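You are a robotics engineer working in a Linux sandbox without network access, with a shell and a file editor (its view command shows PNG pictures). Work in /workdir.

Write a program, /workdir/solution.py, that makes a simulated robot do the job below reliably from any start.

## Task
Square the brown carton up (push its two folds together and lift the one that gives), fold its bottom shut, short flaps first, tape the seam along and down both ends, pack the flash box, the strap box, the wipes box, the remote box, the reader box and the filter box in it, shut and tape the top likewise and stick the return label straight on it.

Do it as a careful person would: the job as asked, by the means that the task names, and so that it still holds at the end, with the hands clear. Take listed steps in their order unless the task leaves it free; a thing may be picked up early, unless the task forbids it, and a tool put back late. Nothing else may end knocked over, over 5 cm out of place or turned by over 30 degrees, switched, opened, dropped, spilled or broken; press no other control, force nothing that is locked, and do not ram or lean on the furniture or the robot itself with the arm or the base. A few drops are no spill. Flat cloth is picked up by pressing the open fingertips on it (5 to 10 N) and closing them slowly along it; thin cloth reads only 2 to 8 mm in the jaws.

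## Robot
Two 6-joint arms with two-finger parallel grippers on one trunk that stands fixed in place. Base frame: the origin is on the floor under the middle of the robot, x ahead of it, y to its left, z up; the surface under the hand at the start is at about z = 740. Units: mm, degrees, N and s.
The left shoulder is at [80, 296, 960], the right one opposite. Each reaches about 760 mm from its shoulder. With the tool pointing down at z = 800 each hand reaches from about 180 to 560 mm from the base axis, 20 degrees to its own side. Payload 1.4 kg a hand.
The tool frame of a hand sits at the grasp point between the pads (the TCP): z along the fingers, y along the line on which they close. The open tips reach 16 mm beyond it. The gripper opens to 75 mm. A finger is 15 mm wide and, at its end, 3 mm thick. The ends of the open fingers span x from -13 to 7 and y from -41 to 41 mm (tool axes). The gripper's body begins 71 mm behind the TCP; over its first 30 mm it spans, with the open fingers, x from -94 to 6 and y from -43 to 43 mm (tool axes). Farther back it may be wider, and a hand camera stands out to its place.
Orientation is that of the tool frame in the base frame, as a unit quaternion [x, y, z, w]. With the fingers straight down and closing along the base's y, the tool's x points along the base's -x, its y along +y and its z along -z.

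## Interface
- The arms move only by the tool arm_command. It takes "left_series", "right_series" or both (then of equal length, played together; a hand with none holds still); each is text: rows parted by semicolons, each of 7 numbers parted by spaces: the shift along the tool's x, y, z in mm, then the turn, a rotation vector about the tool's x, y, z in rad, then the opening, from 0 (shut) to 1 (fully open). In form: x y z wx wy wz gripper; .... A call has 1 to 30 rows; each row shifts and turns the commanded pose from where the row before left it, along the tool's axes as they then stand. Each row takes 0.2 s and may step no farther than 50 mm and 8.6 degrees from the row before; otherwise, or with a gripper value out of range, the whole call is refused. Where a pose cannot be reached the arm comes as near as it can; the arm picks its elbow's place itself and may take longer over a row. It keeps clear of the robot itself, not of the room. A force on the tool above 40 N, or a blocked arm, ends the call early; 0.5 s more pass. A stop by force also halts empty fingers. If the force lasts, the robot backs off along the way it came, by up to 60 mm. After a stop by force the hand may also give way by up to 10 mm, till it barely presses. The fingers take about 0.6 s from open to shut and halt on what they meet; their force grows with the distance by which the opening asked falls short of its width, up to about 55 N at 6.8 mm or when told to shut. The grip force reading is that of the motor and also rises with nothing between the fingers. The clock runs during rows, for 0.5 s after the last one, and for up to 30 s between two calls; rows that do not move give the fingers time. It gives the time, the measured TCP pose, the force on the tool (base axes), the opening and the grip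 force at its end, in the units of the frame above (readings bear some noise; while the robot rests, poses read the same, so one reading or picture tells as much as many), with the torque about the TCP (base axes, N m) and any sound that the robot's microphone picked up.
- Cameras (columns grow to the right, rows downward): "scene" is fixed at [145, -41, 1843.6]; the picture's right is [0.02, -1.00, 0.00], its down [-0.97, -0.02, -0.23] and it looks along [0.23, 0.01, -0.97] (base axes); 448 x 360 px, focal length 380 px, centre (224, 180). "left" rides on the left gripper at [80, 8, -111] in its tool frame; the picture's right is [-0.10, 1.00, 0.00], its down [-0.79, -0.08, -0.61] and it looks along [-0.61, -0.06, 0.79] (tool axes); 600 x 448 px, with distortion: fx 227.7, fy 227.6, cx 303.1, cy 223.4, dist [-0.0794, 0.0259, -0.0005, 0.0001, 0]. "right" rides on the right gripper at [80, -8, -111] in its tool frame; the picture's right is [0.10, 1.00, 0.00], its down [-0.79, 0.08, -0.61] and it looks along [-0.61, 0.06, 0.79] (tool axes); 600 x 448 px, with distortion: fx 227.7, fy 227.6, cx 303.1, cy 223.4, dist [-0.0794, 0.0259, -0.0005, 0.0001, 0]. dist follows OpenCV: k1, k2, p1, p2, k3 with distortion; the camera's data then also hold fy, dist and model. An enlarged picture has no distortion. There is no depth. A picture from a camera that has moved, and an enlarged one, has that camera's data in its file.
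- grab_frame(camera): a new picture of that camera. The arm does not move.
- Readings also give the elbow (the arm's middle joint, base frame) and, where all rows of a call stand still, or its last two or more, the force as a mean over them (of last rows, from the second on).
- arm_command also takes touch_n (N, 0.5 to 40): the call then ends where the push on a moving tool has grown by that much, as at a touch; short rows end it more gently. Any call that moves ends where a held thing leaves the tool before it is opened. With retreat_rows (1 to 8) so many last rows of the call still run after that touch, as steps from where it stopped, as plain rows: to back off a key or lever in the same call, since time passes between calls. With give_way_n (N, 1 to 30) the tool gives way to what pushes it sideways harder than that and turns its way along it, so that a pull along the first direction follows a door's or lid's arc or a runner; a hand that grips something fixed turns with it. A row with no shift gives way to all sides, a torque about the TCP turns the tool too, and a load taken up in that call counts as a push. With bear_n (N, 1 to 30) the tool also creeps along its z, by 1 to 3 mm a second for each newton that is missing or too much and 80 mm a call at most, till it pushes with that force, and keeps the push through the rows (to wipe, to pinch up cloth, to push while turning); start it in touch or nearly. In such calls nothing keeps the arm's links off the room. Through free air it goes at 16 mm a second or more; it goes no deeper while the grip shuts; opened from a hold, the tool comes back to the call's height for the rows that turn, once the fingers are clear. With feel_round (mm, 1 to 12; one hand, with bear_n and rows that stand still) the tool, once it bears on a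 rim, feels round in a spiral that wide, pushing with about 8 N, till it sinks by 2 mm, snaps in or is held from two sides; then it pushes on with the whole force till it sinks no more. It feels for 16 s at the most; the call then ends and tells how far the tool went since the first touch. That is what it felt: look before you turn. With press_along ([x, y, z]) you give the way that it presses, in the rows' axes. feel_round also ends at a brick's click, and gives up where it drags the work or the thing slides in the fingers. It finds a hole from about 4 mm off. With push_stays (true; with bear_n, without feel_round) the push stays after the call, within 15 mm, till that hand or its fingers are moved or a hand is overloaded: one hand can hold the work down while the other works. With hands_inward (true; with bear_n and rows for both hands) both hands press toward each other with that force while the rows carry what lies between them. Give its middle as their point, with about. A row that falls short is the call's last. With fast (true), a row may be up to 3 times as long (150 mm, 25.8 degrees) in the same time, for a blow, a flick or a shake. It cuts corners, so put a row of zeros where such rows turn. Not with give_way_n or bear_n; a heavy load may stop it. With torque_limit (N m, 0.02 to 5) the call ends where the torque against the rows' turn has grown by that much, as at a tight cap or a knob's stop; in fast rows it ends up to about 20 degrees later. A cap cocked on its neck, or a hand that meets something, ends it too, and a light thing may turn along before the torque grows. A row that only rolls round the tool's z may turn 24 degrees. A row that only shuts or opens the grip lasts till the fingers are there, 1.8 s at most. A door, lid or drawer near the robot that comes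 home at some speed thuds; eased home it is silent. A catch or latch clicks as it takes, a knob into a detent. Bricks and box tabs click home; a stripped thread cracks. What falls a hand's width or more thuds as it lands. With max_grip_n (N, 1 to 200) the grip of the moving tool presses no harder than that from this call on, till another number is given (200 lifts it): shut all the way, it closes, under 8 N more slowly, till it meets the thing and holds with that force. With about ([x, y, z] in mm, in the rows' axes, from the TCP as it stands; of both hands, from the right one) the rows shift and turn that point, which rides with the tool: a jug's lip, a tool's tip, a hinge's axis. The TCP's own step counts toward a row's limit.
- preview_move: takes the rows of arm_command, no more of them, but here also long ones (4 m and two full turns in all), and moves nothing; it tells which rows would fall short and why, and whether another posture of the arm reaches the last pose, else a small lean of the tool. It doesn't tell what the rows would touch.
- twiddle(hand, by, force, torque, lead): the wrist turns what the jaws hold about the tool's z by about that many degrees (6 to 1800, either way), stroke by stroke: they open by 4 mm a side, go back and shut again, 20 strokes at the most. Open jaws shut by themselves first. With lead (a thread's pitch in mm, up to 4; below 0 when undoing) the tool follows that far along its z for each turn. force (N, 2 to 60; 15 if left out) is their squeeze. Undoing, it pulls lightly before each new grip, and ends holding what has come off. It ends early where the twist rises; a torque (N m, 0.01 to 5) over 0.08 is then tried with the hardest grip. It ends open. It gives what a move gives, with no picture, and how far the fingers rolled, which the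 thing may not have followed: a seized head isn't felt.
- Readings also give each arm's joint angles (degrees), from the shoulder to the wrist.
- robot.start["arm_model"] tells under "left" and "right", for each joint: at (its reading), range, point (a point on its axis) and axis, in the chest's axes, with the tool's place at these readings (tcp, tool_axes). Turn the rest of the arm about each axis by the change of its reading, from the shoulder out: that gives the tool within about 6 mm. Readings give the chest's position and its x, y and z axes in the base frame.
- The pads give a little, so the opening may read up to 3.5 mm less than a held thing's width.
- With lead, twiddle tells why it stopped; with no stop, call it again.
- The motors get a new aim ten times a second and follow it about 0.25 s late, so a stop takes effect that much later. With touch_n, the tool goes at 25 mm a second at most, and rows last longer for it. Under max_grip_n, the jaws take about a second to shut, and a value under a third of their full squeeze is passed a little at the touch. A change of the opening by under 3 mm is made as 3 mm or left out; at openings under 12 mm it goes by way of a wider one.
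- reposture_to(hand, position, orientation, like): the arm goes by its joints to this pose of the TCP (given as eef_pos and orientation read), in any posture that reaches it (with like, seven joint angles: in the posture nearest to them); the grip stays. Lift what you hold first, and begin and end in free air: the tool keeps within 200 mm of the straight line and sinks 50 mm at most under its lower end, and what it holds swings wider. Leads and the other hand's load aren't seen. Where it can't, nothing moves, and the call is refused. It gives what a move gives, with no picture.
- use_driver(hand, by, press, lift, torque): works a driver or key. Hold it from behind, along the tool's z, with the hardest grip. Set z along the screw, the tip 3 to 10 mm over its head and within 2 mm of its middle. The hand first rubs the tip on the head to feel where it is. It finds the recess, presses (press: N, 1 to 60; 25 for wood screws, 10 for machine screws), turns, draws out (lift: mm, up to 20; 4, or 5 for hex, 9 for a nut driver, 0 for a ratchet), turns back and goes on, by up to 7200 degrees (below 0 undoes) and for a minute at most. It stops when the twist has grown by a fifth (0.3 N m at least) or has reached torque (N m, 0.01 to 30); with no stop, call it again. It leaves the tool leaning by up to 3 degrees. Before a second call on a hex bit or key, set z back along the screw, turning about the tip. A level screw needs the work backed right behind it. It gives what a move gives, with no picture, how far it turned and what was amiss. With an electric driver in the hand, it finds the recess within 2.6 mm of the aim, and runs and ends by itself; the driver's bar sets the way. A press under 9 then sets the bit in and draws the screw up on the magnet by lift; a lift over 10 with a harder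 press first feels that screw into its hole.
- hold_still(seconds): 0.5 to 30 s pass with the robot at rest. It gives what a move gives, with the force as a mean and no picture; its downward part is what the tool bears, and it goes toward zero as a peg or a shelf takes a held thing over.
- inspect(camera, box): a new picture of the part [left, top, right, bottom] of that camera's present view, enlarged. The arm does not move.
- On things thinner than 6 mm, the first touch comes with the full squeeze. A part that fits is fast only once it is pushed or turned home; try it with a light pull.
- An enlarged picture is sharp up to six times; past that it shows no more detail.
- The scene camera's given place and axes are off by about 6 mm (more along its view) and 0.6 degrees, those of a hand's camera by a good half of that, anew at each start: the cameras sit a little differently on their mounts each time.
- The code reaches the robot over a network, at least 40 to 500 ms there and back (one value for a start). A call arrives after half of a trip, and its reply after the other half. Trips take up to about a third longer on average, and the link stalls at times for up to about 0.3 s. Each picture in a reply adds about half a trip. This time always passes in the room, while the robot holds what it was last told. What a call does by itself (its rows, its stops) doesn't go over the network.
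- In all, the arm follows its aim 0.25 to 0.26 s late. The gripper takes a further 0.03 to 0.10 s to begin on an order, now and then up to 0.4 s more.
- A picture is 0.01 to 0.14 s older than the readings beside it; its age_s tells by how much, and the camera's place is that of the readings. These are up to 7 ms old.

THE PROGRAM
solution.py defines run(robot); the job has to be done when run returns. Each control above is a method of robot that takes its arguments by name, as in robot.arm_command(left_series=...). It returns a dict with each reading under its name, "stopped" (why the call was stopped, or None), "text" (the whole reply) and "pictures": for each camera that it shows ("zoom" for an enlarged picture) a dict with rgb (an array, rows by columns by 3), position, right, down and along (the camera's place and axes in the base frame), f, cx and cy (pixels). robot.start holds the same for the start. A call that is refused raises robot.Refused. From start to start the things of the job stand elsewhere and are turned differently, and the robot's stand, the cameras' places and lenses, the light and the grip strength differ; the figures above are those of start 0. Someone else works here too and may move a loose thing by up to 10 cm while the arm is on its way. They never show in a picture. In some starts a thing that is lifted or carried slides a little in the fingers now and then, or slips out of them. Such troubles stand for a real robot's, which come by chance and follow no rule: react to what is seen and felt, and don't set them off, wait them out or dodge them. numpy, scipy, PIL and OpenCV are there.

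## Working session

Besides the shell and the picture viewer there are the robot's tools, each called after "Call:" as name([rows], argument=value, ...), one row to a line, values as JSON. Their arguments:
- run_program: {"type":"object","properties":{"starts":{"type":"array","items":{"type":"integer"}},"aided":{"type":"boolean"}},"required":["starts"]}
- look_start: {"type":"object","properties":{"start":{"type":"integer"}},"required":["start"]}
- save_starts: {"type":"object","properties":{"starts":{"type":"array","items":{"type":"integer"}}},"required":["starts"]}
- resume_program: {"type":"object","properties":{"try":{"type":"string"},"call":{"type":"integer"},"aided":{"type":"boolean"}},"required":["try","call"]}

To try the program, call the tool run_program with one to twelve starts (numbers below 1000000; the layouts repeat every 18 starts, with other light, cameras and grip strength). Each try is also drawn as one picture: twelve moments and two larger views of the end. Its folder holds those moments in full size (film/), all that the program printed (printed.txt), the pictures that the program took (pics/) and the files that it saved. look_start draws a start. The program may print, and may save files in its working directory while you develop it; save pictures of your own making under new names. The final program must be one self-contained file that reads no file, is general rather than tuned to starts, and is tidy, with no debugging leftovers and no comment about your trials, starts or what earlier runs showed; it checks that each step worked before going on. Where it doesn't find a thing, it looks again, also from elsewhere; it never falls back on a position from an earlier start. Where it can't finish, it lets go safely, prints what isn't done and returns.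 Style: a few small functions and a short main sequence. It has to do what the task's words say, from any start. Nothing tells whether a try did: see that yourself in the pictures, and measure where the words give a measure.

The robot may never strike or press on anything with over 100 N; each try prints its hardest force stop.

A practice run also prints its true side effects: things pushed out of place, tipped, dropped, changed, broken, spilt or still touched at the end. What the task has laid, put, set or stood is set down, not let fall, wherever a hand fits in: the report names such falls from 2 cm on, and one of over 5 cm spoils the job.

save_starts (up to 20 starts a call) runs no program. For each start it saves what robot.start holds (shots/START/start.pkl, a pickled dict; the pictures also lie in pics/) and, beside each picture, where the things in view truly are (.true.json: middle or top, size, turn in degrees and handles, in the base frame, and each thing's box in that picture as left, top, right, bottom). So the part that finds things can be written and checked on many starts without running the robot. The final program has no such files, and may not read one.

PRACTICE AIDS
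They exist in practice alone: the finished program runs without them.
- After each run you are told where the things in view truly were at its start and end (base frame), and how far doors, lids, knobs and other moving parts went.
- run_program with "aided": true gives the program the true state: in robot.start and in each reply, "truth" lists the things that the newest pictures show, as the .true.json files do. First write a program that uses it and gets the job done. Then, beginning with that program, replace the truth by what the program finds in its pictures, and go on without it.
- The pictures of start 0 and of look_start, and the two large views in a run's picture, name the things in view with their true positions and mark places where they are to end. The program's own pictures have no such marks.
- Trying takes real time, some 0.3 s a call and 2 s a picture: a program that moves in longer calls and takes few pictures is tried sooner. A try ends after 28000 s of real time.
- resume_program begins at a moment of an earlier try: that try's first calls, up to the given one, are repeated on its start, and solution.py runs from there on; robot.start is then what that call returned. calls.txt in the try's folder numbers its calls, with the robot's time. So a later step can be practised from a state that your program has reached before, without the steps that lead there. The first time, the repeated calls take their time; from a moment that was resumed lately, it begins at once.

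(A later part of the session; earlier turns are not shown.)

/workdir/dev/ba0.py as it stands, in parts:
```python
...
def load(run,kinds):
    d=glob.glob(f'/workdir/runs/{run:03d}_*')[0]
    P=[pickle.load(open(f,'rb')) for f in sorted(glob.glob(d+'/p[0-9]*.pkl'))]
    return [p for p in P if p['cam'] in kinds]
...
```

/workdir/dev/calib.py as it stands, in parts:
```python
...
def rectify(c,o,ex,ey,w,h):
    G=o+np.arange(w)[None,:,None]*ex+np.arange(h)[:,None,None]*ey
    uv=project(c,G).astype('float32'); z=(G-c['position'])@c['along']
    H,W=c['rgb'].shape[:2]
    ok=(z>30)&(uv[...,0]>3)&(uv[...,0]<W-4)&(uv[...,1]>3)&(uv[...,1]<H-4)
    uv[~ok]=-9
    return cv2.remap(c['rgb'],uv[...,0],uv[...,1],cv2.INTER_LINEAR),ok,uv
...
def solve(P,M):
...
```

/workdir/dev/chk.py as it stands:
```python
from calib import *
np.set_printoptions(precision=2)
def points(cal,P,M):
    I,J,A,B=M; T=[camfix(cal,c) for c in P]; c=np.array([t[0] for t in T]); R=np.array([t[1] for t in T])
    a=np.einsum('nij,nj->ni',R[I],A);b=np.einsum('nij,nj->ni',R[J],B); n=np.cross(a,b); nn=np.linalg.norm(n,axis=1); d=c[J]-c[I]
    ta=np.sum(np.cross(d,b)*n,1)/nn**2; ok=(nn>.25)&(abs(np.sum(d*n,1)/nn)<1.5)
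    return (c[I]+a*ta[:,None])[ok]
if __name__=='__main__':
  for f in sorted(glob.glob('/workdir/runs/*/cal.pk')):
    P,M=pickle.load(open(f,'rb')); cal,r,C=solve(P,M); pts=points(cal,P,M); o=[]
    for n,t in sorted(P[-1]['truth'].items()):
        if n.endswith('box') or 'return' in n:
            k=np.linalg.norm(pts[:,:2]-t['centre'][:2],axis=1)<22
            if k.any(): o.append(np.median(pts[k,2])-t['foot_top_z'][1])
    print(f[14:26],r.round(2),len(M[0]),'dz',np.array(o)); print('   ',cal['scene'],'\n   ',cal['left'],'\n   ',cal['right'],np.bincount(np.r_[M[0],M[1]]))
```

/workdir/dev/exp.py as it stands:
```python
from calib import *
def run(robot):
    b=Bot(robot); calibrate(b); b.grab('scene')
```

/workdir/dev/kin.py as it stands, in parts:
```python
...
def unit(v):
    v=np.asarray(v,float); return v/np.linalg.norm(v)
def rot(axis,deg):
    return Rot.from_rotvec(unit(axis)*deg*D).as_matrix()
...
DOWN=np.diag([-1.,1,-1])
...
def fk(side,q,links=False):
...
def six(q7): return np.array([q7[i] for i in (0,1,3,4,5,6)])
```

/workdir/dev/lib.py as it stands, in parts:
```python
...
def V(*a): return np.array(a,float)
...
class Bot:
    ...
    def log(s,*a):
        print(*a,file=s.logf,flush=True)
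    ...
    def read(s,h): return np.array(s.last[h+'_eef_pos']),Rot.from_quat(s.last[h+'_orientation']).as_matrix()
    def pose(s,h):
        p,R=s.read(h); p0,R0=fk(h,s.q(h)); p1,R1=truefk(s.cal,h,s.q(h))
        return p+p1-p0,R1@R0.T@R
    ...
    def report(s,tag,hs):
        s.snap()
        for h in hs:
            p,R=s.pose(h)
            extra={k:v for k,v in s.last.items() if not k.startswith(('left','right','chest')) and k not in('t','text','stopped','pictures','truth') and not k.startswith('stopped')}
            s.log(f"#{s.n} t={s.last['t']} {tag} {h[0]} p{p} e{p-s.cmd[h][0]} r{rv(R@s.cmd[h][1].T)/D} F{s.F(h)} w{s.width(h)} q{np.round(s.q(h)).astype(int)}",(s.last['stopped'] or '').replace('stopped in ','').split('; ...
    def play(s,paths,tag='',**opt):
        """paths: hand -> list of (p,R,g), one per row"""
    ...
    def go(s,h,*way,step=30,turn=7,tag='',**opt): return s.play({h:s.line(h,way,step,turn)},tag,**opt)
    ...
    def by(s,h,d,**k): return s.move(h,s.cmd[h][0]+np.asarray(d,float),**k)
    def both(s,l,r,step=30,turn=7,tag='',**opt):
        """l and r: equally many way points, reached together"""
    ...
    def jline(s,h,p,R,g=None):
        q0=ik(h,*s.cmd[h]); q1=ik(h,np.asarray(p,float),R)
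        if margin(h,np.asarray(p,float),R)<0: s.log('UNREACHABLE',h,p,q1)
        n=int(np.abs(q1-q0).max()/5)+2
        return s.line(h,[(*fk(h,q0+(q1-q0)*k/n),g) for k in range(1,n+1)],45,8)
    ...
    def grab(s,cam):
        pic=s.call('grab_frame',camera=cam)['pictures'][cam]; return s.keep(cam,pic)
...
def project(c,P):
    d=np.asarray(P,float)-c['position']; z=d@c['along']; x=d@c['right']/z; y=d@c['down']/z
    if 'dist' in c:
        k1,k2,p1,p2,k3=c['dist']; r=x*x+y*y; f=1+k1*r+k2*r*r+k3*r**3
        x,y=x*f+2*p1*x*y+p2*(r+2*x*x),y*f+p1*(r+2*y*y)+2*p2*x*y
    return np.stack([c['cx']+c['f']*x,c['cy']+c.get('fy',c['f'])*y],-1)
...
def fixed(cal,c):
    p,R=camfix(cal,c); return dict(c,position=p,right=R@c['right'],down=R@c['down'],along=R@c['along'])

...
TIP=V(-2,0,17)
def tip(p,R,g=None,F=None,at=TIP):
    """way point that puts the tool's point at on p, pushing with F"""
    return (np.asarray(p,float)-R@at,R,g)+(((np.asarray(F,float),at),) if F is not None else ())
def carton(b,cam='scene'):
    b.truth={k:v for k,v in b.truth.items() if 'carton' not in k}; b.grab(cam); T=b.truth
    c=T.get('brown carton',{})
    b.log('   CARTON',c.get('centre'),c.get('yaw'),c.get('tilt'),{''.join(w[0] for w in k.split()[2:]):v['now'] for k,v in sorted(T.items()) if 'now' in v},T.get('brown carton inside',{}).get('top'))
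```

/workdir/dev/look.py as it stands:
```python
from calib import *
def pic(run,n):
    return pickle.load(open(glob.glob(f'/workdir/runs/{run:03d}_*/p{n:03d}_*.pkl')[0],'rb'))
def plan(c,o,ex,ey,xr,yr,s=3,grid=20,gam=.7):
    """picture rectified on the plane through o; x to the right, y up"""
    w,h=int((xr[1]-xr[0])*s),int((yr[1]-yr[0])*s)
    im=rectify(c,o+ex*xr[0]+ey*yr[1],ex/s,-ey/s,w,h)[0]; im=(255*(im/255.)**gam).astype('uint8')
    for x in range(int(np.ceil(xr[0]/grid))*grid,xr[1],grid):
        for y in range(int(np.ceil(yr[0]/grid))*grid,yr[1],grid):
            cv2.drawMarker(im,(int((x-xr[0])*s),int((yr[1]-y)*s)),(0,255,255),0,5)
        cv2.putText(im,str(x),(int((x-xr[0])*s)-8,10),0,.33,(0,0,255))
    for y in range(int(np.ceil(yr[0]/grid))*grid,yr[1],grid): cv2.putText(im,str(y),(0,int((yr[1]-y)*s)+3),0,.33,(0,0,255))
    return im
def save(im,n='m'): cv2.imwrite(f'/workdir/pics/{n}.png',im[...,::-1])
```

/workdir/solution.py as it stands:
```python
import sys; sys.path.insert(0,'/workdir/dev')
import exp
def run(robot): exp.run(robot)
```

View /workdir/runs/011_start3/film.png

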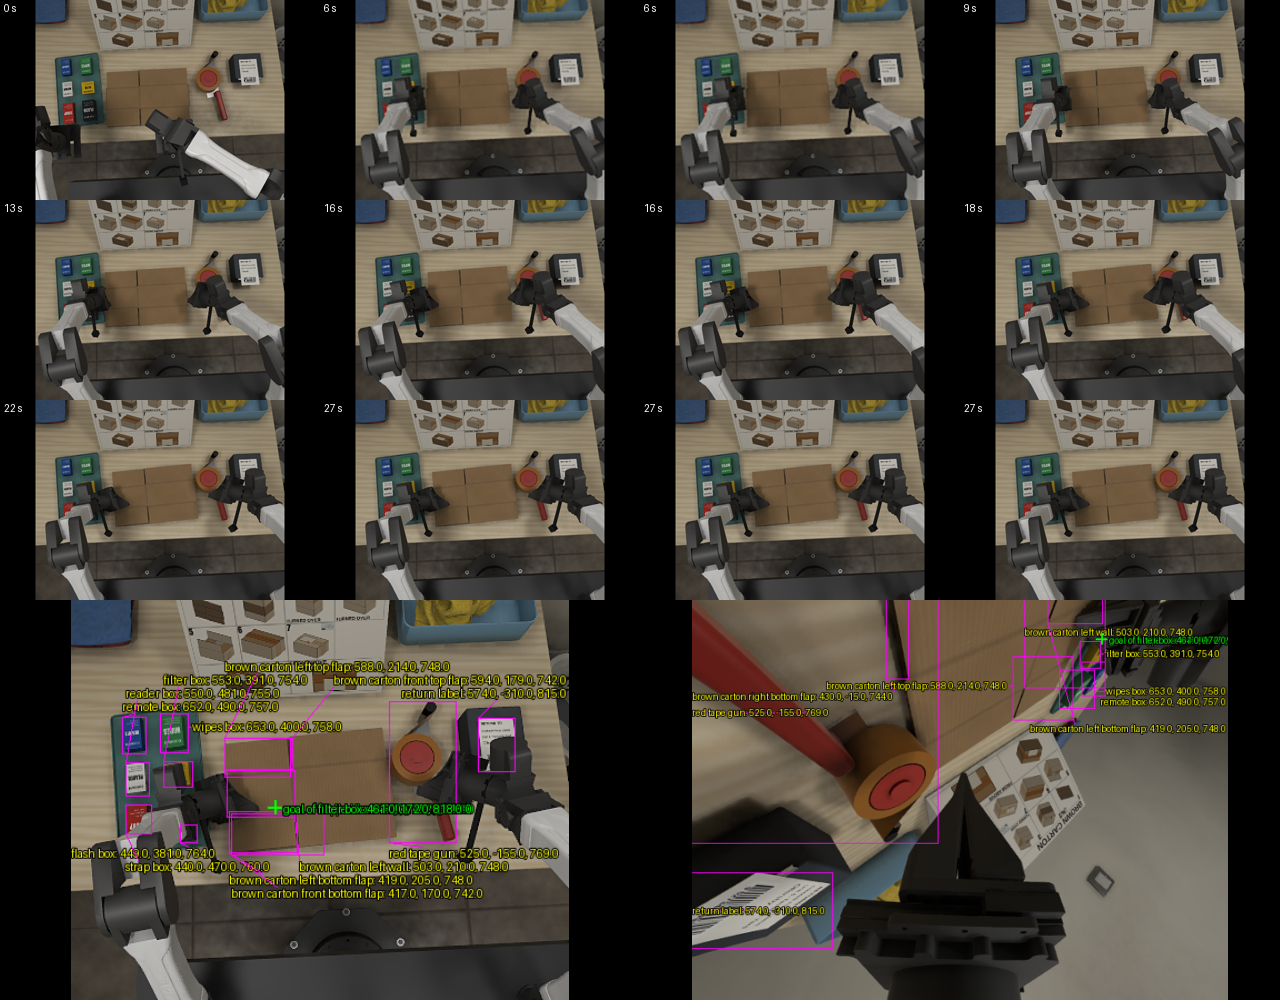

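```bash
cd /workdir/dev; cat > chk2.py <<'E'
from calib import *
from scipy.optimize import least_squares
np.set_printoptions(precision=2)
def corners(t):
    c=np.array(t['centre']); s=np.array(t['size'])/2; R=rot(Z,t['yaw'])
    return np.array([c+R@(s*V(a,b,d)) for a in(-1,1) for b in(-1,1) for d in(-1,1)])
def obs(P):
    O=[];prev={}
    for c in P:
        H,W=c['rgb'].shape[:2]
        for n,t in c['truth'].items():
            if (n.endswith('box')) and 'box' in t and prev.get(n)!=t['box']:
                b=t['box']
                if b[0]>2 and b[1]>2 and b[2]<W-3 and b[3]<H-3: O.append((c,t))
            prev[n]=t.get('box')
    return O
def res(cal,O):
    out=[]
    for c,t in O:
        cc=fixed(cal,c); uv=project(cc,corners(t)); d=np.linalg.norm(cc['position']-t['centre'])/cc['f']
        b=np.array(t['box']); out.append(((uv.min(0)+uv.max(0))/2-(b[:2]+b[2:])/2)*d)
    return np.array(out)
if __name__=='__main__':
  for f in sorted(glob.glob('/workdir/runs/012*/cal.pk')):
    P,M=pickle.load(open(f,'rb')); cal,r,C=solve(P,M); O=obs(P)
    for h in('left','right',None):
        o=[x for x in O if x[0]['hand']==h]
        if not o: continue
        s=least_squares(lambda x:res(dict(cal,shift=x),o).ravel(),np.zeros(3),loss='soft_l1')
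        print(f[14:26],h,len(o),s.x,np.median(abs(s.fun)).round(2))
    o=[x for x in O if x[0]['hand']]
    s=least_squares(lambda x:res(dict(cal,shift=x),o).ravel(),np.zeros(3),loss='soft_l1'); cal['shift']=s.x
    pickle.dump(cal,open('cal%s.pkl'%f.split('start')[1].split('/')[0],'wb'))
E
python3 chk2.py
```

```text
(no output)
```

```bash
cd /workdir/dev; ls ../runs/012_start0 | head -50 | tr '\n' ' '; python3 -c "
from calib import *
P,M=pickle.load(open('/workdir/runs/012_start0/cal.pk','rb'))
for c in P[5:9]: print(c['cam'],c['rgb'].shape,c['f'],{k:v for k,v in c['truth'].get('flash box',{}).items()})
"; python3 -c "
import json
print(json.load(open('/workdir/shots/0/pics/000_scene.true.json'))['things'][0])"
```

```text
cal.pk calls.txt film film.png log.txt p002_scenez.pkl p003_scenez.pkl p004_scenez.pkl p005_scenez.pkl p006_scenez.pkl p007_scenez.pkl p010_leftz.pkl p013_leftz.pkl p016_leftz.pkl p019_leftz.pkl p022_leftz.pkl p025_leftz.pkl p028_leftz.pkl p031_leftz.pkl p034_leftz.pkl p038_rightz.pkl p041_rightz.pkl p044_rightz.pkl p047_rightz.pkl p050_rightz.pkl p053_rightz.pkl p056_rightz.pkl p059_rightz.pkl p062_rightz.pkl p064_scene.pkl pics printed.txt solution.py state.pk scenez (360, 448, 3) 1189.4 {'name': 'flash box', 'centre': [530.0, 314.0, 764.0], 'size': [52.0, 88.0, 40.0], 'yaw': -90.0, 'tilt': 0, 'foot_top_z': [744.0, 784.0]}
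leftz (447, 600, 3) 278.8 {'name': 'flash box', 'centre': [530.0, 314.0, 764.0], 'size': [52.0, 88.0, 40.0], 'yaw': -90.0, 'tilt': 0, 'foot_top_z': [744.0, 784.0]}
leftz (447, 600, 3) 278.8 {'name': 'flash box', 'centre': [530.0, 314.0, 764.0], 'size': [52.0, 88.0, 40.0], 'yaw': -90.0, 'tilt': 0, 'foot_top_z': [744.0, 784.0]}
leftz (447, 600, 3) 278.8 {'name': 'flash box', 'centre': [530.0, 314.0, 764.0], 'size': [52.0, 88.0, 40.0], 'yaw': -90.0, 'tilt': 0, 'foot_top_z': [744.0, 784.0]}
{'name': 'brown carton', 'centre': [400.0, 5.0, 742.0], 'size': [220.0, 101.0, 4.0], 'yaw': -90.0, 'tilt': 0, 'foot_top_z': [740.0, 743.0]}
```

```bash
cd /workdir/dev; cat > chk2.py <<'E'
from look import *
from chk import points
np.set_printoptions(precision=2)
def corners(t):
    c=np.array(t['centre']); s=np.array(t['size'])/2; R=rot(Z,t['yaw'])
    return np.array([c+R@(s*V(a,b,1)) for a,b in((-1,-1),(-1,1),(1,1),(1,-1))])
if __name__=='__main__':
  rows=[]
  for st,dz in((0,9),(1,0),(2,7.5),(11,8.5)):
    P,M=pickle.load(open(f'/workdir/runs/012_start{st}/cal.pk','rb')); cal,r,C=solve(P,M); cal['shift']=V(0,0,dz); T=P[-1]['truth']; row=[]
    pickle.dump(cal,open(f'cal{st}.pkl','wb'))
    for name,h in(('wipes box','left'),('return label','right')):
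        t=T[name]; o=V(*t['centre'][:2],t['foot_top_z'][1])
        cs=[fixed(cal,c) for c in P if c['hand']==h]
        cs=[c for c in cs if (o-c['position'])@c['along']>0 and (abs(project(c,o)-[300,150])<[250,130]).all()]
        cs.sort(key=lambda c:-unit(c['position']-o)[2]/np.linalg.norm(c['position']-o))
        for c in (cs+cs)[:2]:
            im=rectify(c,o+V(75,75,0),-Y/2,-X/2,300,300)[0].copy()
            k=corners(t)-o; cv2.polylines(im,[np.c_[75-k[:,1],75-k[:,0]].__mul__(2).round().astype('int32')],True,(255,0,255)); row.append(im)
    rows.append(np.hstack(row+[row[0]*0]*(4-len(row))))
  save(np.vstack(rows))
E
python3 chk2.py
```

```text
(no output)
```

View /workdir/pics/m.png

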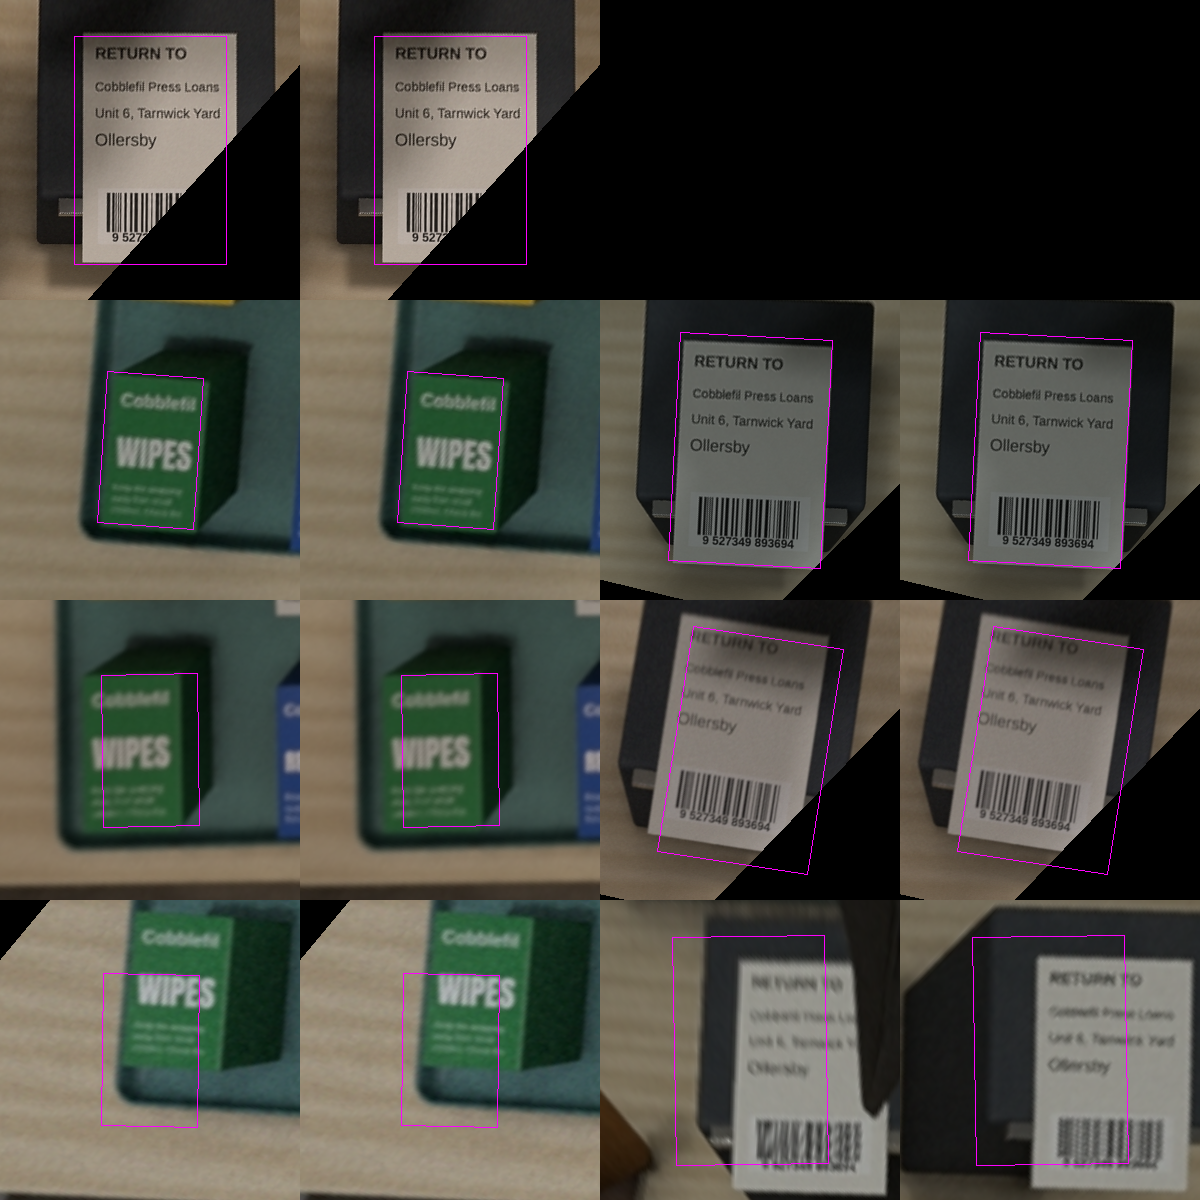

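```bash
cd /workdir/dev; python3 -c "
from lib import *
np.set_printoptions(precision=3)
for s in range(18):
    S=pickle.load(open(f'/workdir/shots/{s}/start.pkl','rb'))
    e=[fk(h,six(S[h+'_joint angles']))[0]-S[h+'_eef_pos'] for h in('left','right')]
    print(s,S['chest position'],np.array(S['chest axes']).ravel()[[1,2,5]],e[0].round(1),e[1].round(1))
"; W=400 ../tools/l 1; for s in 0 1 2 11; do grep -A2 '^cal' ../runs/012_start$s/log.txt; done
```

```text
0 [-0.0, -0.1, 960.0] [0. 0. 0.] [-0.1 -0.3  0.1] [-0.2 -0.  -0.1]
1 [0.1, 0.1, 959.9] [0. 0. 0.] [ 0.3  0.1 -0.3] [ 0.4 -0.4 -0.1]
2 [-0.0, -0.2, 960.2] [0. 0. 0.] [0.1 0.  0.1] [ 0.2 -0.2  0.3]
3 [0.1, -0.1, 960.0] [0. 0. 0.] [0.  0.4 0.2] [ 0.5 -0.2  0.2]
4 [-0.0, -0.0, 960.2] [0. 0. 0.] [ 0.1 -0.2 -0.2] [ 0.3 -0.2 -0. ]
5 [-0.0, -0.1, 959.8] [0. 0. 0.] [ 0.1 -0.3  0.2] [-0.   0.4  0.2]
6 [-0.0, 0.0, 960.0] [0. 0. 0.] [ 0.1 -0.1 -0. ] [-0.2 -0.1 -0.1]
7 [0.1, -0.0, 960.0] [0. 0. 0.] [-0.2  0.   0.1] [-0.1  0.1 -0.3]
8 [-0.2, -0.0, 960.0] [0. 0. 0.] [ 0.  -0.1 -0.5] [ 0.5 -0.1 -0.1]
9 [0.1, -0.1, 960.0] [0. 0. 0.] [ 0.3 -0.4 -0.3] [ 0.2 -0.4  0.2]
10 [-0.1, 0.2, 960.0] [0. 0. 0.] [ 0.2 -0.1 -0.2] [0.4 0.  0.1]
11 [-0.1, -0.2, 960.1] [0. 0. 0.] [0.5 0.2 0. ] [0.1 0.2 0.3]
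12 [0.1, -0.1, 960.0] [0. 0. 0.] [-0.   0.  -0.2] [ 0.7 -0.1  0.2]
13 [0.0, -0.1, 960.0] [0. 0. 0.] [ 0.2 -0.3  0.1] [ 0.2  0.2 -0. ]
14 [0.2, 0.1, 960.1] [0. 0. 0.] [ 0.1 -0.  -0.4] [ 0.2 -0.1  0. ]
15 [0.1, 0.1, 959.9] [0. 0. 0.] [ 0.1  0.1 -0.1] [ 0.1 -0.4 -0.5]
16 [-0.2, 0.1, 960.1] [0. 0. 0.] [ 0.3 -0.  -0.1] [ 0.3  0.  -0.1]
17 [-0.1, -0.0, 959.9] [0. 0. 0.] [ 0.3 -0.2  0.3] [ 0.2 -0.  -0.1]
/workdir/runs/012_start2
cal {'scene': array([7.2, -3.8, -5.6, -0.3, 1. , 0.3]), 'left': array([-4.8, -1.6, -1.4, -0.3, -0.1, 0.1, -1. , 0.6, 0. , -1.4, -0.6, -2.2]), 'right': array([1.5, 1.3, -4. , -0.1, -0.1, -0.1, -0.3, 0.5, 0.1, -2.9, -2.8, -2.2])} 0.46705868229720754 4146
cal {'scene': array([ 2. ,  0.7,  3.3, -0.4,  0.9, -0.9]), 'left': array([-6.2,  1. ,  7.1, -0.1, -0.1,  0. ,  0.3,  0.3,  0.3, -1.5,  0.3, -3.2]), 'right': array([ 3.6, -2.2, -1.8,  0.2, -0.1, -0. ,  0.3,  1.2, -1. ,  0. ,  0.8, -4.5])} 0.40512091359617414 5429
cal {'scene': array([ 6.3, -4.3,  1.9,  0.1,  0.2, -0.1]), 'left': array([ 0.5, -2.2,  2.5, -0.3, -0.1, -0. , -0.6, -0. ,  0.3, -0.2, -1.4,  4.1]), 'right': array([-0.2, -0.3, -1.1, -0.4, -0.3, -0. , -0.6, -0. , -0.1, -0. , -1.6, -1.2])} 0.4266750737787214 5501
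cal {'scene': array([ 7.2, -3.8, -5.6, -0.3,  1. ,  0.3]), 'left': array([-4.8, -1.6, -1.4, -0.3, -0.1,  0.1, -1. ,  0.6,  0. , -1.4, -0.6, -2.2]), 'right': array([ 1.5,  1.3, -4. , -0.1, -0.1, -0.1, -0.3,  0.5,  0.1, -2.9, -2.8, -2.2])} 0.46705868229720754 4146
cal {'scene': array([12.5, -4.7, -3.5, -0.2, -0.8, -2.6]), 'left': array([-2.9, -0.5,  3.5, -0.3, -0.1,  0. ,  2.4, -0.1,  0.2, -5.5, -1.1,  0.3]), 'right': array([ 3. , -1.4, -3.4,  0.1, -0.3, -0. , -3.3,  0.8, -0.3,  2.4, -0.6, -2.2])} 0.5461563549719939 4369
```

```bash
cd /workdir/dev; python3 - <<'E'
from look import *
c=pickle.load(open('cal0.pkl','rb')); c['shift']=V(-1,4.5,9); pickle.dump(c,open('cal0.pkl','wb'))
E
ls -la ../runs/003_start3/pics ../runs/004_start0/pics | grep png | awk '{print $9,$5}' | tr '\n' ' '; cat ../runs/004_start0/solution.py | head -40
```

```text
000_left.png 425567 000_right.png 298977 000_scene.png 270460 001_zoom.png 257265 002_zoom.png 262656 003_zoom.png 254724 004_zoom.png 255671 005_zoom.png 246557 006_zoom.png 252539 007_zoom.png 252129 008_zoom.png 257066 009_zoom.png 243160 000_left.png 300962 000_right.png 379406 000_scene.png 204275 001_zoom.png 178505 002_zoom.png 173791 003_zoom.png 170411 004_zoom.png 166025 import numpy as np
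from PIL import Image
def run(robot):
    s=robot.start
    for i,b in enumerate([[150,0,235,55],[235,0,320,55],[150,45,235,110],[235,45,320,110]]):
        r=robot.inspect(camera='scene',box=b)
```

```bash
cd /workdir; python3 - <<'E'
from PIL import Image
ims=[Image.open(f'runs/004_start0/pics/00{i}_zoom.png') for i in range(1,5)]
print([i.size for i in ims])
w=max(i.width for i in ims);h=max(i.height for i in ims)
m=Image.new('RGB',(2*w,2*h))
for k,i in enumerate(ims): m.paste(i,((k%2)*w,(k//2)*h))
m.save('pics/m.png')
E
```

```text
[(448, 360), (448, 360), (448, 360), (448, 360)]
```

View /workdir/pics/m.png

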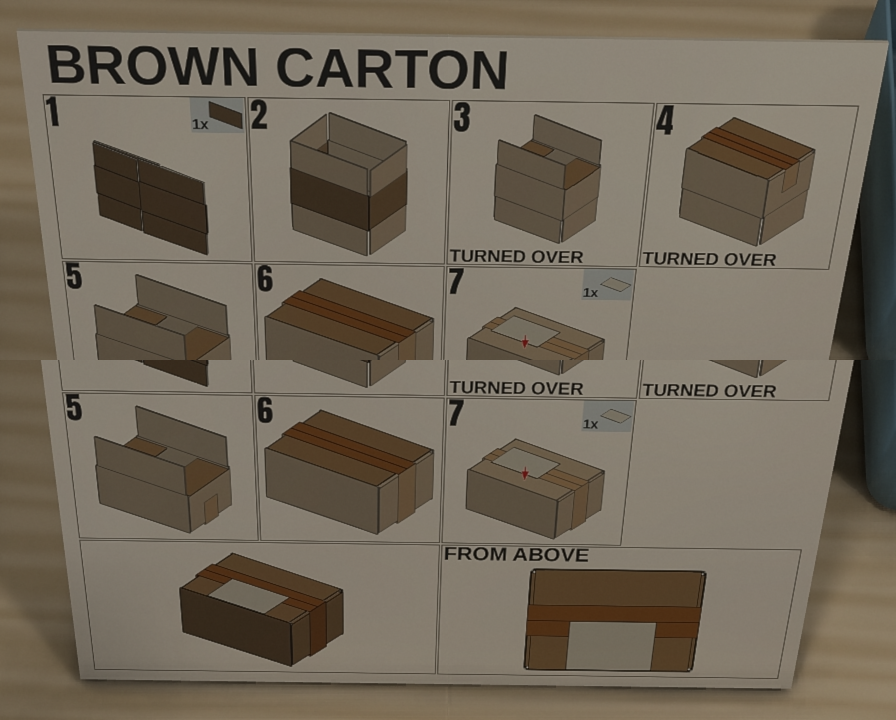

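```bash
cd /workdir/dev; cat >> lib.py <<'E'
def calof(n): return pickle.load(open(f'/workdir/dev/cal{n}.pkl','rb'))
def lean(side,fwd=0,yaw=0):
    """tool down, its top leaning to the left by side and its tip forward by fwd"""
    return rot(Z,yaw)@rot(X,-side)@rot(Y,-fwd)@DOWN
def tipat(b,h,at=TIP):
    p,R=b.pose(h); return p+R@at
E
cat > exp.py <<'E'
from calib import *
def run(robot):
    b=Bot(robot,calof(0)); x=385
    RL,RR=lean(18,20),lean(-18,20)
    b.play({'left':b.jline('left',*tip(V(x,135,830),RL,0)),'right':b.jline('right',*tip(V(x,-272,830),RR,0))})
    b.both([tip(V(x,135,750),RL),tip(V(x,135,740),RL,0,-2*Z)],[tip(V(x,-272,750),RR),tip(V(x,-272,740),RR,0,-1*Z)],step=15)
    b.log(tipat(b,'left'),tipat(b,'right')); carton(b)
    b.both([tip(V(x,118,740),RL,0,V(0,-4,-2))],[tip(V(x,-258,741),RR,0,V(0,4,0))],step=5)
    b.log(tipat(b,'left'),tipat(b,'right')); carton(b)
    for th0,th1 in((0,10),(10,30),(30,60),(60,90)):
        L=[];R=[]
        for th in np.linspace(th0,th1,5)[1:]:
            cy=-258+th*.3; ay=cy+226+150*np.cos(th*D); u=unit(V(0,ay-cy,-150*np.sin(th*D)))
            L.append(tip(V(x,ay,740),lean(18+th/4,20),0,V(0,-3,-1.5))); R.append(tip(V(x,cy,741+145*np.sin(th*D)),lean(-18-th/4,20),0,V(0,3,0)))
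        b.both(L,R,step=8); b.log(th1,tipat(b,'left'),tipat(b,'right')); carton(b); b.grab('left')
E
```

```text
(no output)
```

Call:
run_program(starts=[0], aided=true)

```text
start 0: the program ran to its end; ended at 21 s after 17 calls; force stops 3, the hardest at 45 N; side effects: rt gun was pushed out of place; rt carton is still touched; picture: runs/013_start0/film.png
truly, at the start (base frame, mm): brown carton middle [400.0, 5.0, 742.0], turned -90.0 degrees; flash box middle [530.0, 314.0, 764.0], turned -90.0 degrees; brown carton inside top [355.0, 5.0, 818.0], turned -90.0 degrees; strap box middle [530.0, 224.0, 760.0], turned -90.0 degrees; wipes box middle [325.0, 314.0, 758.0], turned -90.0 degrees; remote box middle [317.0, 224.0, 757.0], turned -90.0 degrees; reader box middle [420.0, 224.0, 755.0], turned -90.0 degrees; filter box middle [425.0, 314.0, 754.0], turned -90.0 degrees; return label middle [474.0, -510.0, 815.0], turned -90.0 degrees; brown carton front bottom flap middle [311.0, 5.0, 742.0], turned to 0.0 degrees (shut 90.0, open 0.0); brown carton left bottom flap middle [315.0, 40.0, 748.0], turned to 0.0 degrees (shut 90.0, open 0.0); brown carton back bottom flap middle [311.0, -145.0, 751.0], turned to 0.0 degrees (shut 90.0, open 0.0); brown carton left wall middle [400.0, 40.0, 748.0], turned to 2.0 degrees (shut 90.0, open 0.0); brown carton back wall middle [400.0, -145.0, 751.0], turned to 178.0 degrees (shut 90.0, open 0.0); loan tray middle [425.0, 270.0, 746.0], turned -90.0 degrees; brown carton front top flap middle [489.0, 5.0, 742.0], turned to 0.0 degrees (shut 90.0, open 0.0)
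truly, at the end (base frame, mm): brown carton middle [415.0, -86.0, 742.0], turned -85.0 degrees; flash box middle [530.0, 314.0, 764.0], turned -90.0 degrees; brown carton inside top [371.0, -90.0, 818.0], turned -85.0 degrees; strap box middle [530.0, 224.0, 760.0], turned -90.0 degrees; wipes box middle [325.0, 314.0, 758.0], turned -90.0 degrees; remote box middle [317.0, 224.0, 757.0], turned -90.0 degrees; reader box middle [420.0, 224.0, 755.0], turned -90.0 degrees; filter box middle [425.0, 314.0, 754.0], turned -90.0 degrees; return label middle [474.0, -510.0, 815.0], turned -90.0 degrees; brown carton left wall middle [412.0, -51.0, 748.0], turned to 2.0 degrees (shut 90.0, open 0.0); brown carton left bottom flap middle [328.0, -58.0, 748.0], turned to 0.1 degrees (shut 90.0, open 0.0); brown carton left top flap middle [497.0, -45.0, 748.0], turned to 0.2 degrees (shut 90.0, open 0.0); brown carton front bottom flap middle [327.0, -94.0, 742.0], turned to 0.1 degrees (shut 90.0, open 0.0); brown carton back bottom flap middle [339.0, -243.0, 751.0], turned to 0.3 degrees (shut 90.0, open 0.0); brown carton back wall middle [428.0, -236.0, 751.0], turned to 178.0 degrees (shut 90.0, open 0.0); brown carton front top flap middle [504.0, -79.0, 742.0], turned to 0.0 degrees (shut 90.0, open 0.0)
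truly, parts that move: brown carton front bottom flap turns from 90 (shut) to 0 (open) degrees: 0 at the start, -0.1 to 0.1 on the way, 0.1 at the end; brown carton left bottom flap turns from 90 (shut) to 0 (open) degrees: 0 at the start, 0 to 0.1 on the way, 0.1 at the end; brown carton back bottom flap turns from 90 (shut) to 0 (open) degrees: 0 at the start, 0 to 0.3 on the way, 0.3 at the end; brown carton left wall turns from 90 (shut) to 0 (open) degrees: 2 at the start, 2 to 2 on the way, 2 at the end; brown carton back wall turns from 90 (shut) to 0 (open) degrees: 178 at the start, 178 to 178 on the way, 178 at the end; brown carton front top flap turns from 90 (shut) to 0 (open) degrees: 0 at the start, 0 to 0 on the way, 0 at the end; brown carton left top flap turns from 90 (shut) to 0 (open) degrees: 0 at the start, 0 to 0.2 on the way, 0.2 at the end
```

```bash
cd /workdir; W=200 tools/l; tools/pm.py -c 4 -s .8
```

```text
/workdir/runs/013_start0
#1 t=3.6 l p[377.8 140.4 846.5] e[0.5 0.7 2.] r[0.1 -0.3 -0.2] F[0.9 1.5 1.2] w0.0 q[20 14 125 16 81 28] 
#1 t=3.6 r p[376.5 -275.5 843.6] e[-0.8 1.2 -0.9] r[-0.3 0.8 0.1] F[0.3 0.7 -0.2] w0.0 q[-6 12 128 22 70 5] 
#2 t=5.9 l p[376.1 141.3 760.9] e[0. 0. 0.] r[0. 0. 0.] F[0.3 -0.1 -0.8] w0.0 q[20 29 130 -3 81 28] row 7 (right hand): the force on the tool passed its limit at 40 N (the readings are from after the 
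#2 t=5.9 r p[377. -275.5 763.6] e[0. 0. 0.] r[0. 0. 0.] F[0. 0.4 0.1] w0.0 q[-7 25 134 1 69 4] row 7 (right hand): the force on the tool passed its limit at 40 N (the readings are from after the stop)
[383.7 136.6 746.3] [384.7 -270.5 749.1]
 CARTON [400.0, 5.0, 742.0] -90.0 0 {'bbf': 0.0, 'bw': 178.0, 'lbf': 0.0, 'ltf': 0.0, 'lw': 2.0} [355.0, 5.0, 818.0]
#4 t=7.7 l p[375.8 114.6 760.] e[-1.6 -8.1 5.5] r[-1.5 -0.2 -1.] F[-2.2 2.7 5.3] w0.0 q[23 30 129 -5 81 31] {'stops so far': '1, the hardest at 40 N'}
#4 t=7.7 r p[374.9 -269. 761.1] e[-2.4 -6.3 5.6] r[-0.4 0.6 -0.8] F[-3.9 -6.9 13.8] w0.0 q[-5 25 134 1 71 7] {'stops so far': '1, the hardest at 40 N'}
[383.4 109.4 745.7] [382.5 -264.5 746.5]
 CARTON [400.0, -5.0, 742.0] -89.0 0 {'bbf': 0.0, 'bw': 178.0, 'fbf': 0.0, 'lbf': 0.0, 'ltf': 0.0, 'lw': 2.0} [356.0, -6.0, 819.0]
#6 t=9.6 l p[376. 116. 760.1] e[-1.3 -8. 5.7] r[-1.3 -0. -1.] F[-0.7 1.5 4.2] w0.0 q[22 30 129 -6 78 31] {'stops so far': '1, the hardest at 40 N'}
#6 t=9.6 r p[375.7 -268.7 773.] e[-1.6 -8.3 -7.5] r[-2.4 0.6 -0.7] F[-1.6 -4.3 -0.8] w0.0 q[-5 23 134 3 71 7] {'stops so far': '1, the hardest at 40 N'}
10 [383.6 110.2 745.9] [383.3 -264. 758.3]
 CARTON [400.0, -5.0, 745.0] -89.0 2 {'bbf': 0.0, 'bw': 178.0, 'fbf': 0.0, 'lbf': 0.0, 'ltf': 0.0, 'lw': 2.0} [356.0, -3.0, 822.0]
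#9 t=12.6 l p[375.9 116.3 759.7] e[-1.4 2.8 5.9] r[0.4 0.6 -0.4] F[-2.2 6.9 8.8] w0.0 q[20 31 130 -8 75 32] {'stops so far': '1, the hardest at 40 N'}
#9 t=12.6 r p[378.2 -264.8 820.7] e[0.9 -9.3 -6.6] r[-2.9 -0.1 -0.6] F[-0.1 -4.4 0.3] w0.0 q[-7 15 131 13 66 7] {'stops so far': '1, the hardest at 40 N'}
30 [383.4 109.8 745.7] [386. -259.1 806.5]
 CARTON [401.0, -3.0, 759.0] -89.0 9 {'bbf': 0.0, 'bw': 178.0, 'fbf': 0.0, 'lbf': 0.0, 'ltf': 0.0, 'lw': 2.0} [357.0, 8.0, 836.0]
#12 t=15.5 l p[375. 117.9 762.8] e[0. 0. 0.] r[0. 0. 0.] F[-1.7 0.5 0.5] w9.9 q[20 30 131 -7 76 35] row 8 (left hand): the force on the tool passed its limit at 45 N (the readings are from after the s
#12 t=15.5 r p[385.4 -266.3 865.9] e[0. 0. 0.] r[0. 0. 0.] F[-1. -0.3 -0.6] w0.0 q[-9 10 127 22 61 7] row 8 (left hand): the force on the tool passed its limit at 45 N (the readings are from after the
60 [382.6 111.8 748.7] [393.6 -259.6 852.5]
 CARTON [404.0, -9.0, 742.0] -88.0 0 {'bbf': 0.3, 'bw': 178.0, 'fbf': 0.0, 'lbf': 0.1, 'ltf': 0.2, 'lw': 2.0} [360.0, -11.0, 819.0]
#15 t=20.4 l p[380.4 36.9 759.] e[0. 0. 0.] r[0. 0. 0.] F[0.7 1. 0.6] w0.0 q[28 38 128 -22 69 48] row 17 (left hand): the force on the tool passed its limit at 43 N (the readings are from after the st
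#15 t=20.4 r p[368.3 -222.5 905.5] e[0. 0. 0.] r[0. 0. 0.] F[0.1 -0.9 0.2] w0.0 q[-9 9 125 30 44 9] row 17 (left hand): the force on the tool passed its limit at 43 N (the readings are from after the 
90 [388.1 27.7 746.8] [375.3 -211.5 894.4]
 CARTON [415.0, -86.0, 742.0] -85.0 0 {'bbf': 0.3, 'bw': 178.0, 'fbf': 0.1, 'ftf': 0.0, 'lbf': 0.1, 'ltf': 0.2, 'lw': 2.0} [371.0, -90.0, 818.0]
/workdir/runs/013_start0 (1540, 864) 10
```

View /workdir/pics/m.png

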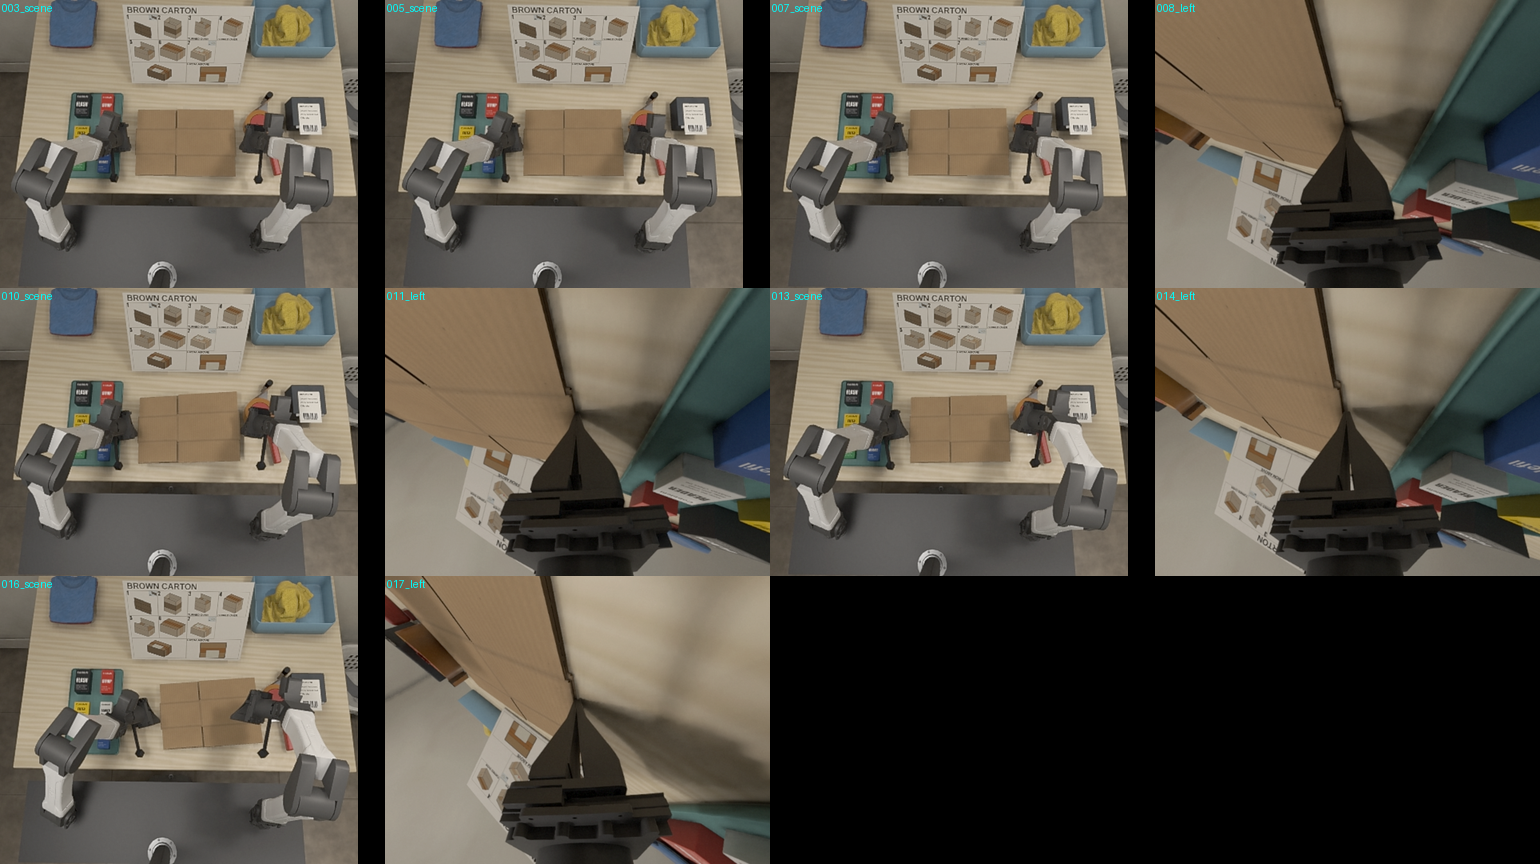

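```bash
cd /workdir/dev; python3 - <<'E'
import re
s=open('lib.py').read()
s=s.replace("and not k.startswith('stopped')}","and not k.startswith('stop')}")
s=s.replace("""{k:v for k,v in b.truth.items() if 'carton' not in k}; b.grab(cam); T=b.truth""","""{k:v for k,v in b.truth.items() if 'carton' not in k}; b.grab(cam); T=b.truth""")
s=s.replace("""f"#{s.n} t={s.last['t']} {tag} {h[0]} p{p} e""","""f"#{s.n} t={s.last['t']} {tag} {h[0]} tip{p+R@TIP} e""")
s=s.replace(""".replace('the force on the tool changed by as much as was asked','TOUCH')""",""".replace('the force on the tool changed by as much as was asked','TOUCH').split(' (the readings are')[0]""")
open('lib.py','w').write(s)
E
cat > exp.py <<'E'
from calib import *
def run(robot):
    b=Bot(robot,calof(0)); x=385
    RL,RR=lean(25,5),lean(-10,20)
    b.play({'left':b.jline('left',*tip(V(x,122,830),RL,0)),'right':b.jline('right',*tip(V(x,-268,830),RR,0))})
    b.both([tip(V(x,122,760),RL)],[tip(V(x,-268,760),RR)],step=15)
    b.by('left',-30*Z,touch_n=4,step=5); b.by('right',-30*Z,touch_n=4,step=5)
    L,R=tipat(b,'left'),tipat(b,'right'); carton(b)
    b.both([tip(L,RL,0,-3*Z)],[tip(R+3*Z,RR)])
    b.go('right',tip(V(x,-252,R[2]+3),RR,0,V(0,3,0)),step=4); carton(b)
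    R=tipat(b,'right'); L=tipat(b,'left')
    for F,dz in((4,15),(6,20),(8,20),(10,20),(13,20),(16,20)):
        b.both([tip(L,RL,0,V(0,-F,-3))],[tip(R+dz*Z,RR,0,V(0,F,0))],step=5); carton(b)
        if b.truth.get('brown carton left wall',{}).get('now',0)>5: break
    b.grab('right')
E
```

```text
(no output)
```

Call:
run_program(starts=[0], aided=true)

```text
start 0: the program ran to its end; ended at 20 s after 21 calls; force stops 0; side effects: rt carton is still touched; rt carton right is still touched; picture: runs/014_start0/film.png
truly, at the start (base frame, mm): brown carton middle [400.0, 5.0, 742.0], turned -90.0 degrees; flash box middle [530.0, 314.0, 764.0], turned -90.0 degrees; brown carton inside top [355.0, 5.0, 818.0], turned -90.0 degrees; strap box middle [530.0, 224.0, 760.0], turned -90.0 degrees; wipes box middle [325.0, 314.0, 758.0], turned -90.0 degrees; remote box middle [317.0, 224.0, 757.0], turned -90.0 degrees; reader box middle [420.0, 224.0, 755.0], turned -90.0 degrees; filter box middle [425.0, 314.0, 754.0], turned -90.0 degrees; return label middle [474.0, -510.0, 815.0], turned -90.0 degrees; brown carton front bottom flap middle [311.0, 5.0, 742.0], turned to 0.0 degrees (shut 90.0, open 0.0); brown carton left bottom flap middle [315.0, 40.0, 748.0], turned to 0.0 degrees (shut 90.0, open 0.0); brown carton back bottom flap middle [311.0, -145.0, 751.0], turned to 0.0 degrees (shut 90.0, open 0.0); brown carton left wall middle [400.0, 40.0, 748.0], turned to 2.0 degrees (shut 90.0, open 0.0); brown carton back wall middle [400.0, -145.0, 751.0], turned to 178.0 degrees (shut 90.0, open 0.0); loan tray middle [425.0, 270.0, 746.0], turned -90.0 degrees; brown carton front top flap middle [489.0, 5.0, 742.0], turned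 to 0.0 degrees (shut 90.0, open 0.0)
truly, at the end (base frame, mm): brown carton middle [400.0, 7.0, 747.0], turned -90.0 degrees; flash box middle [530.0, 314.0, 764.0], turned -90.0 degrees; brown carton inside top [355.0, 11.0, 824.0], turned -90.0 degrees; strap box middle [530.0, 224.0, 760.0], turned -90.0 degrees; wipes box middle [325.0, 314.0, 758.0], turned -90.0 degrees; remote box middle [317.0, 224.0, 757.0], turned -90.0 degrees; reader box middle [420.0, 224.0, 755.0], turned -90.0 degrees; filter box middle [425.0, 314.0, 754.0], turned -90.0 degrees; return label middle [474.0, -510.0, 815.0], turned -90.0 degrees; brown carton right wall middle [398.0, -178.0, 759.0], turned to 2.0 degrees (shut 90.0, open 0.0); brown carton left wall middle [400.0, 42.0, 752.0], turned to 2.0 degrees (shut 90.0, open 0.0); brown carton right bottom flap middle [313.0, -177.0, 759.0], turned to -0.0 degrees (shut 90.0, open 0.0); brown carton left bottom flap middle [315.0, 43.0, 753.0], turned to 0.0 degrees (shut 90.0, open 0.0); brown carton back wall middle [398.0, -142.0, 764.0], turned to 178.0 degrees (shut 90.0, open 0.0); red tape gun middle [425.0, -355.0, 769.0], turned 10.0 degrees; brown carton left top flap middle [485.0, 42.0, 752.0], turned to 0.0 degrees (shut 90.0, open 0.0)
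truly, parts that move: brown carton front bottom flap turns from 90 (shut) to 0 (open) degrees: 0 at the start, 0 to 0 on the way, 0 at the end; brown carton left bottom flap turns from 90 (shut) to 0 (open) degrees: 0 at the start, 0 to 0 on the way, 0 at the end; brown carton back bottom flap turns from 90 (shut) to 0 (open) degrees: 0 at the start, 0 to 0 on the way, 0 at the end; brown carton left wall turns from 90 (shut) to 0 (open) degrees: 2 at the start, 2 to 2 on the way, 2 at the end; brown carton back wall turns from 90 (shut) to 0 (open) degrees: 178 at the start, 178 to 178 on the way, 178 at the end; brown carton front top flap turns from 90 (shut) to 0 (open) degrees: 0 at the start, 0 to 0 on the way, 0 at the end; brown carton left top flap turns from 90 (shut) to 0 (open) degrees: 0 at the start, 0 to 0 on the way, 0 at the end; brown carton right wall turns from 90 (shut) to 0 (open) degrees: 2 at the start, 2 to 2 on the way, 2 at the end
```

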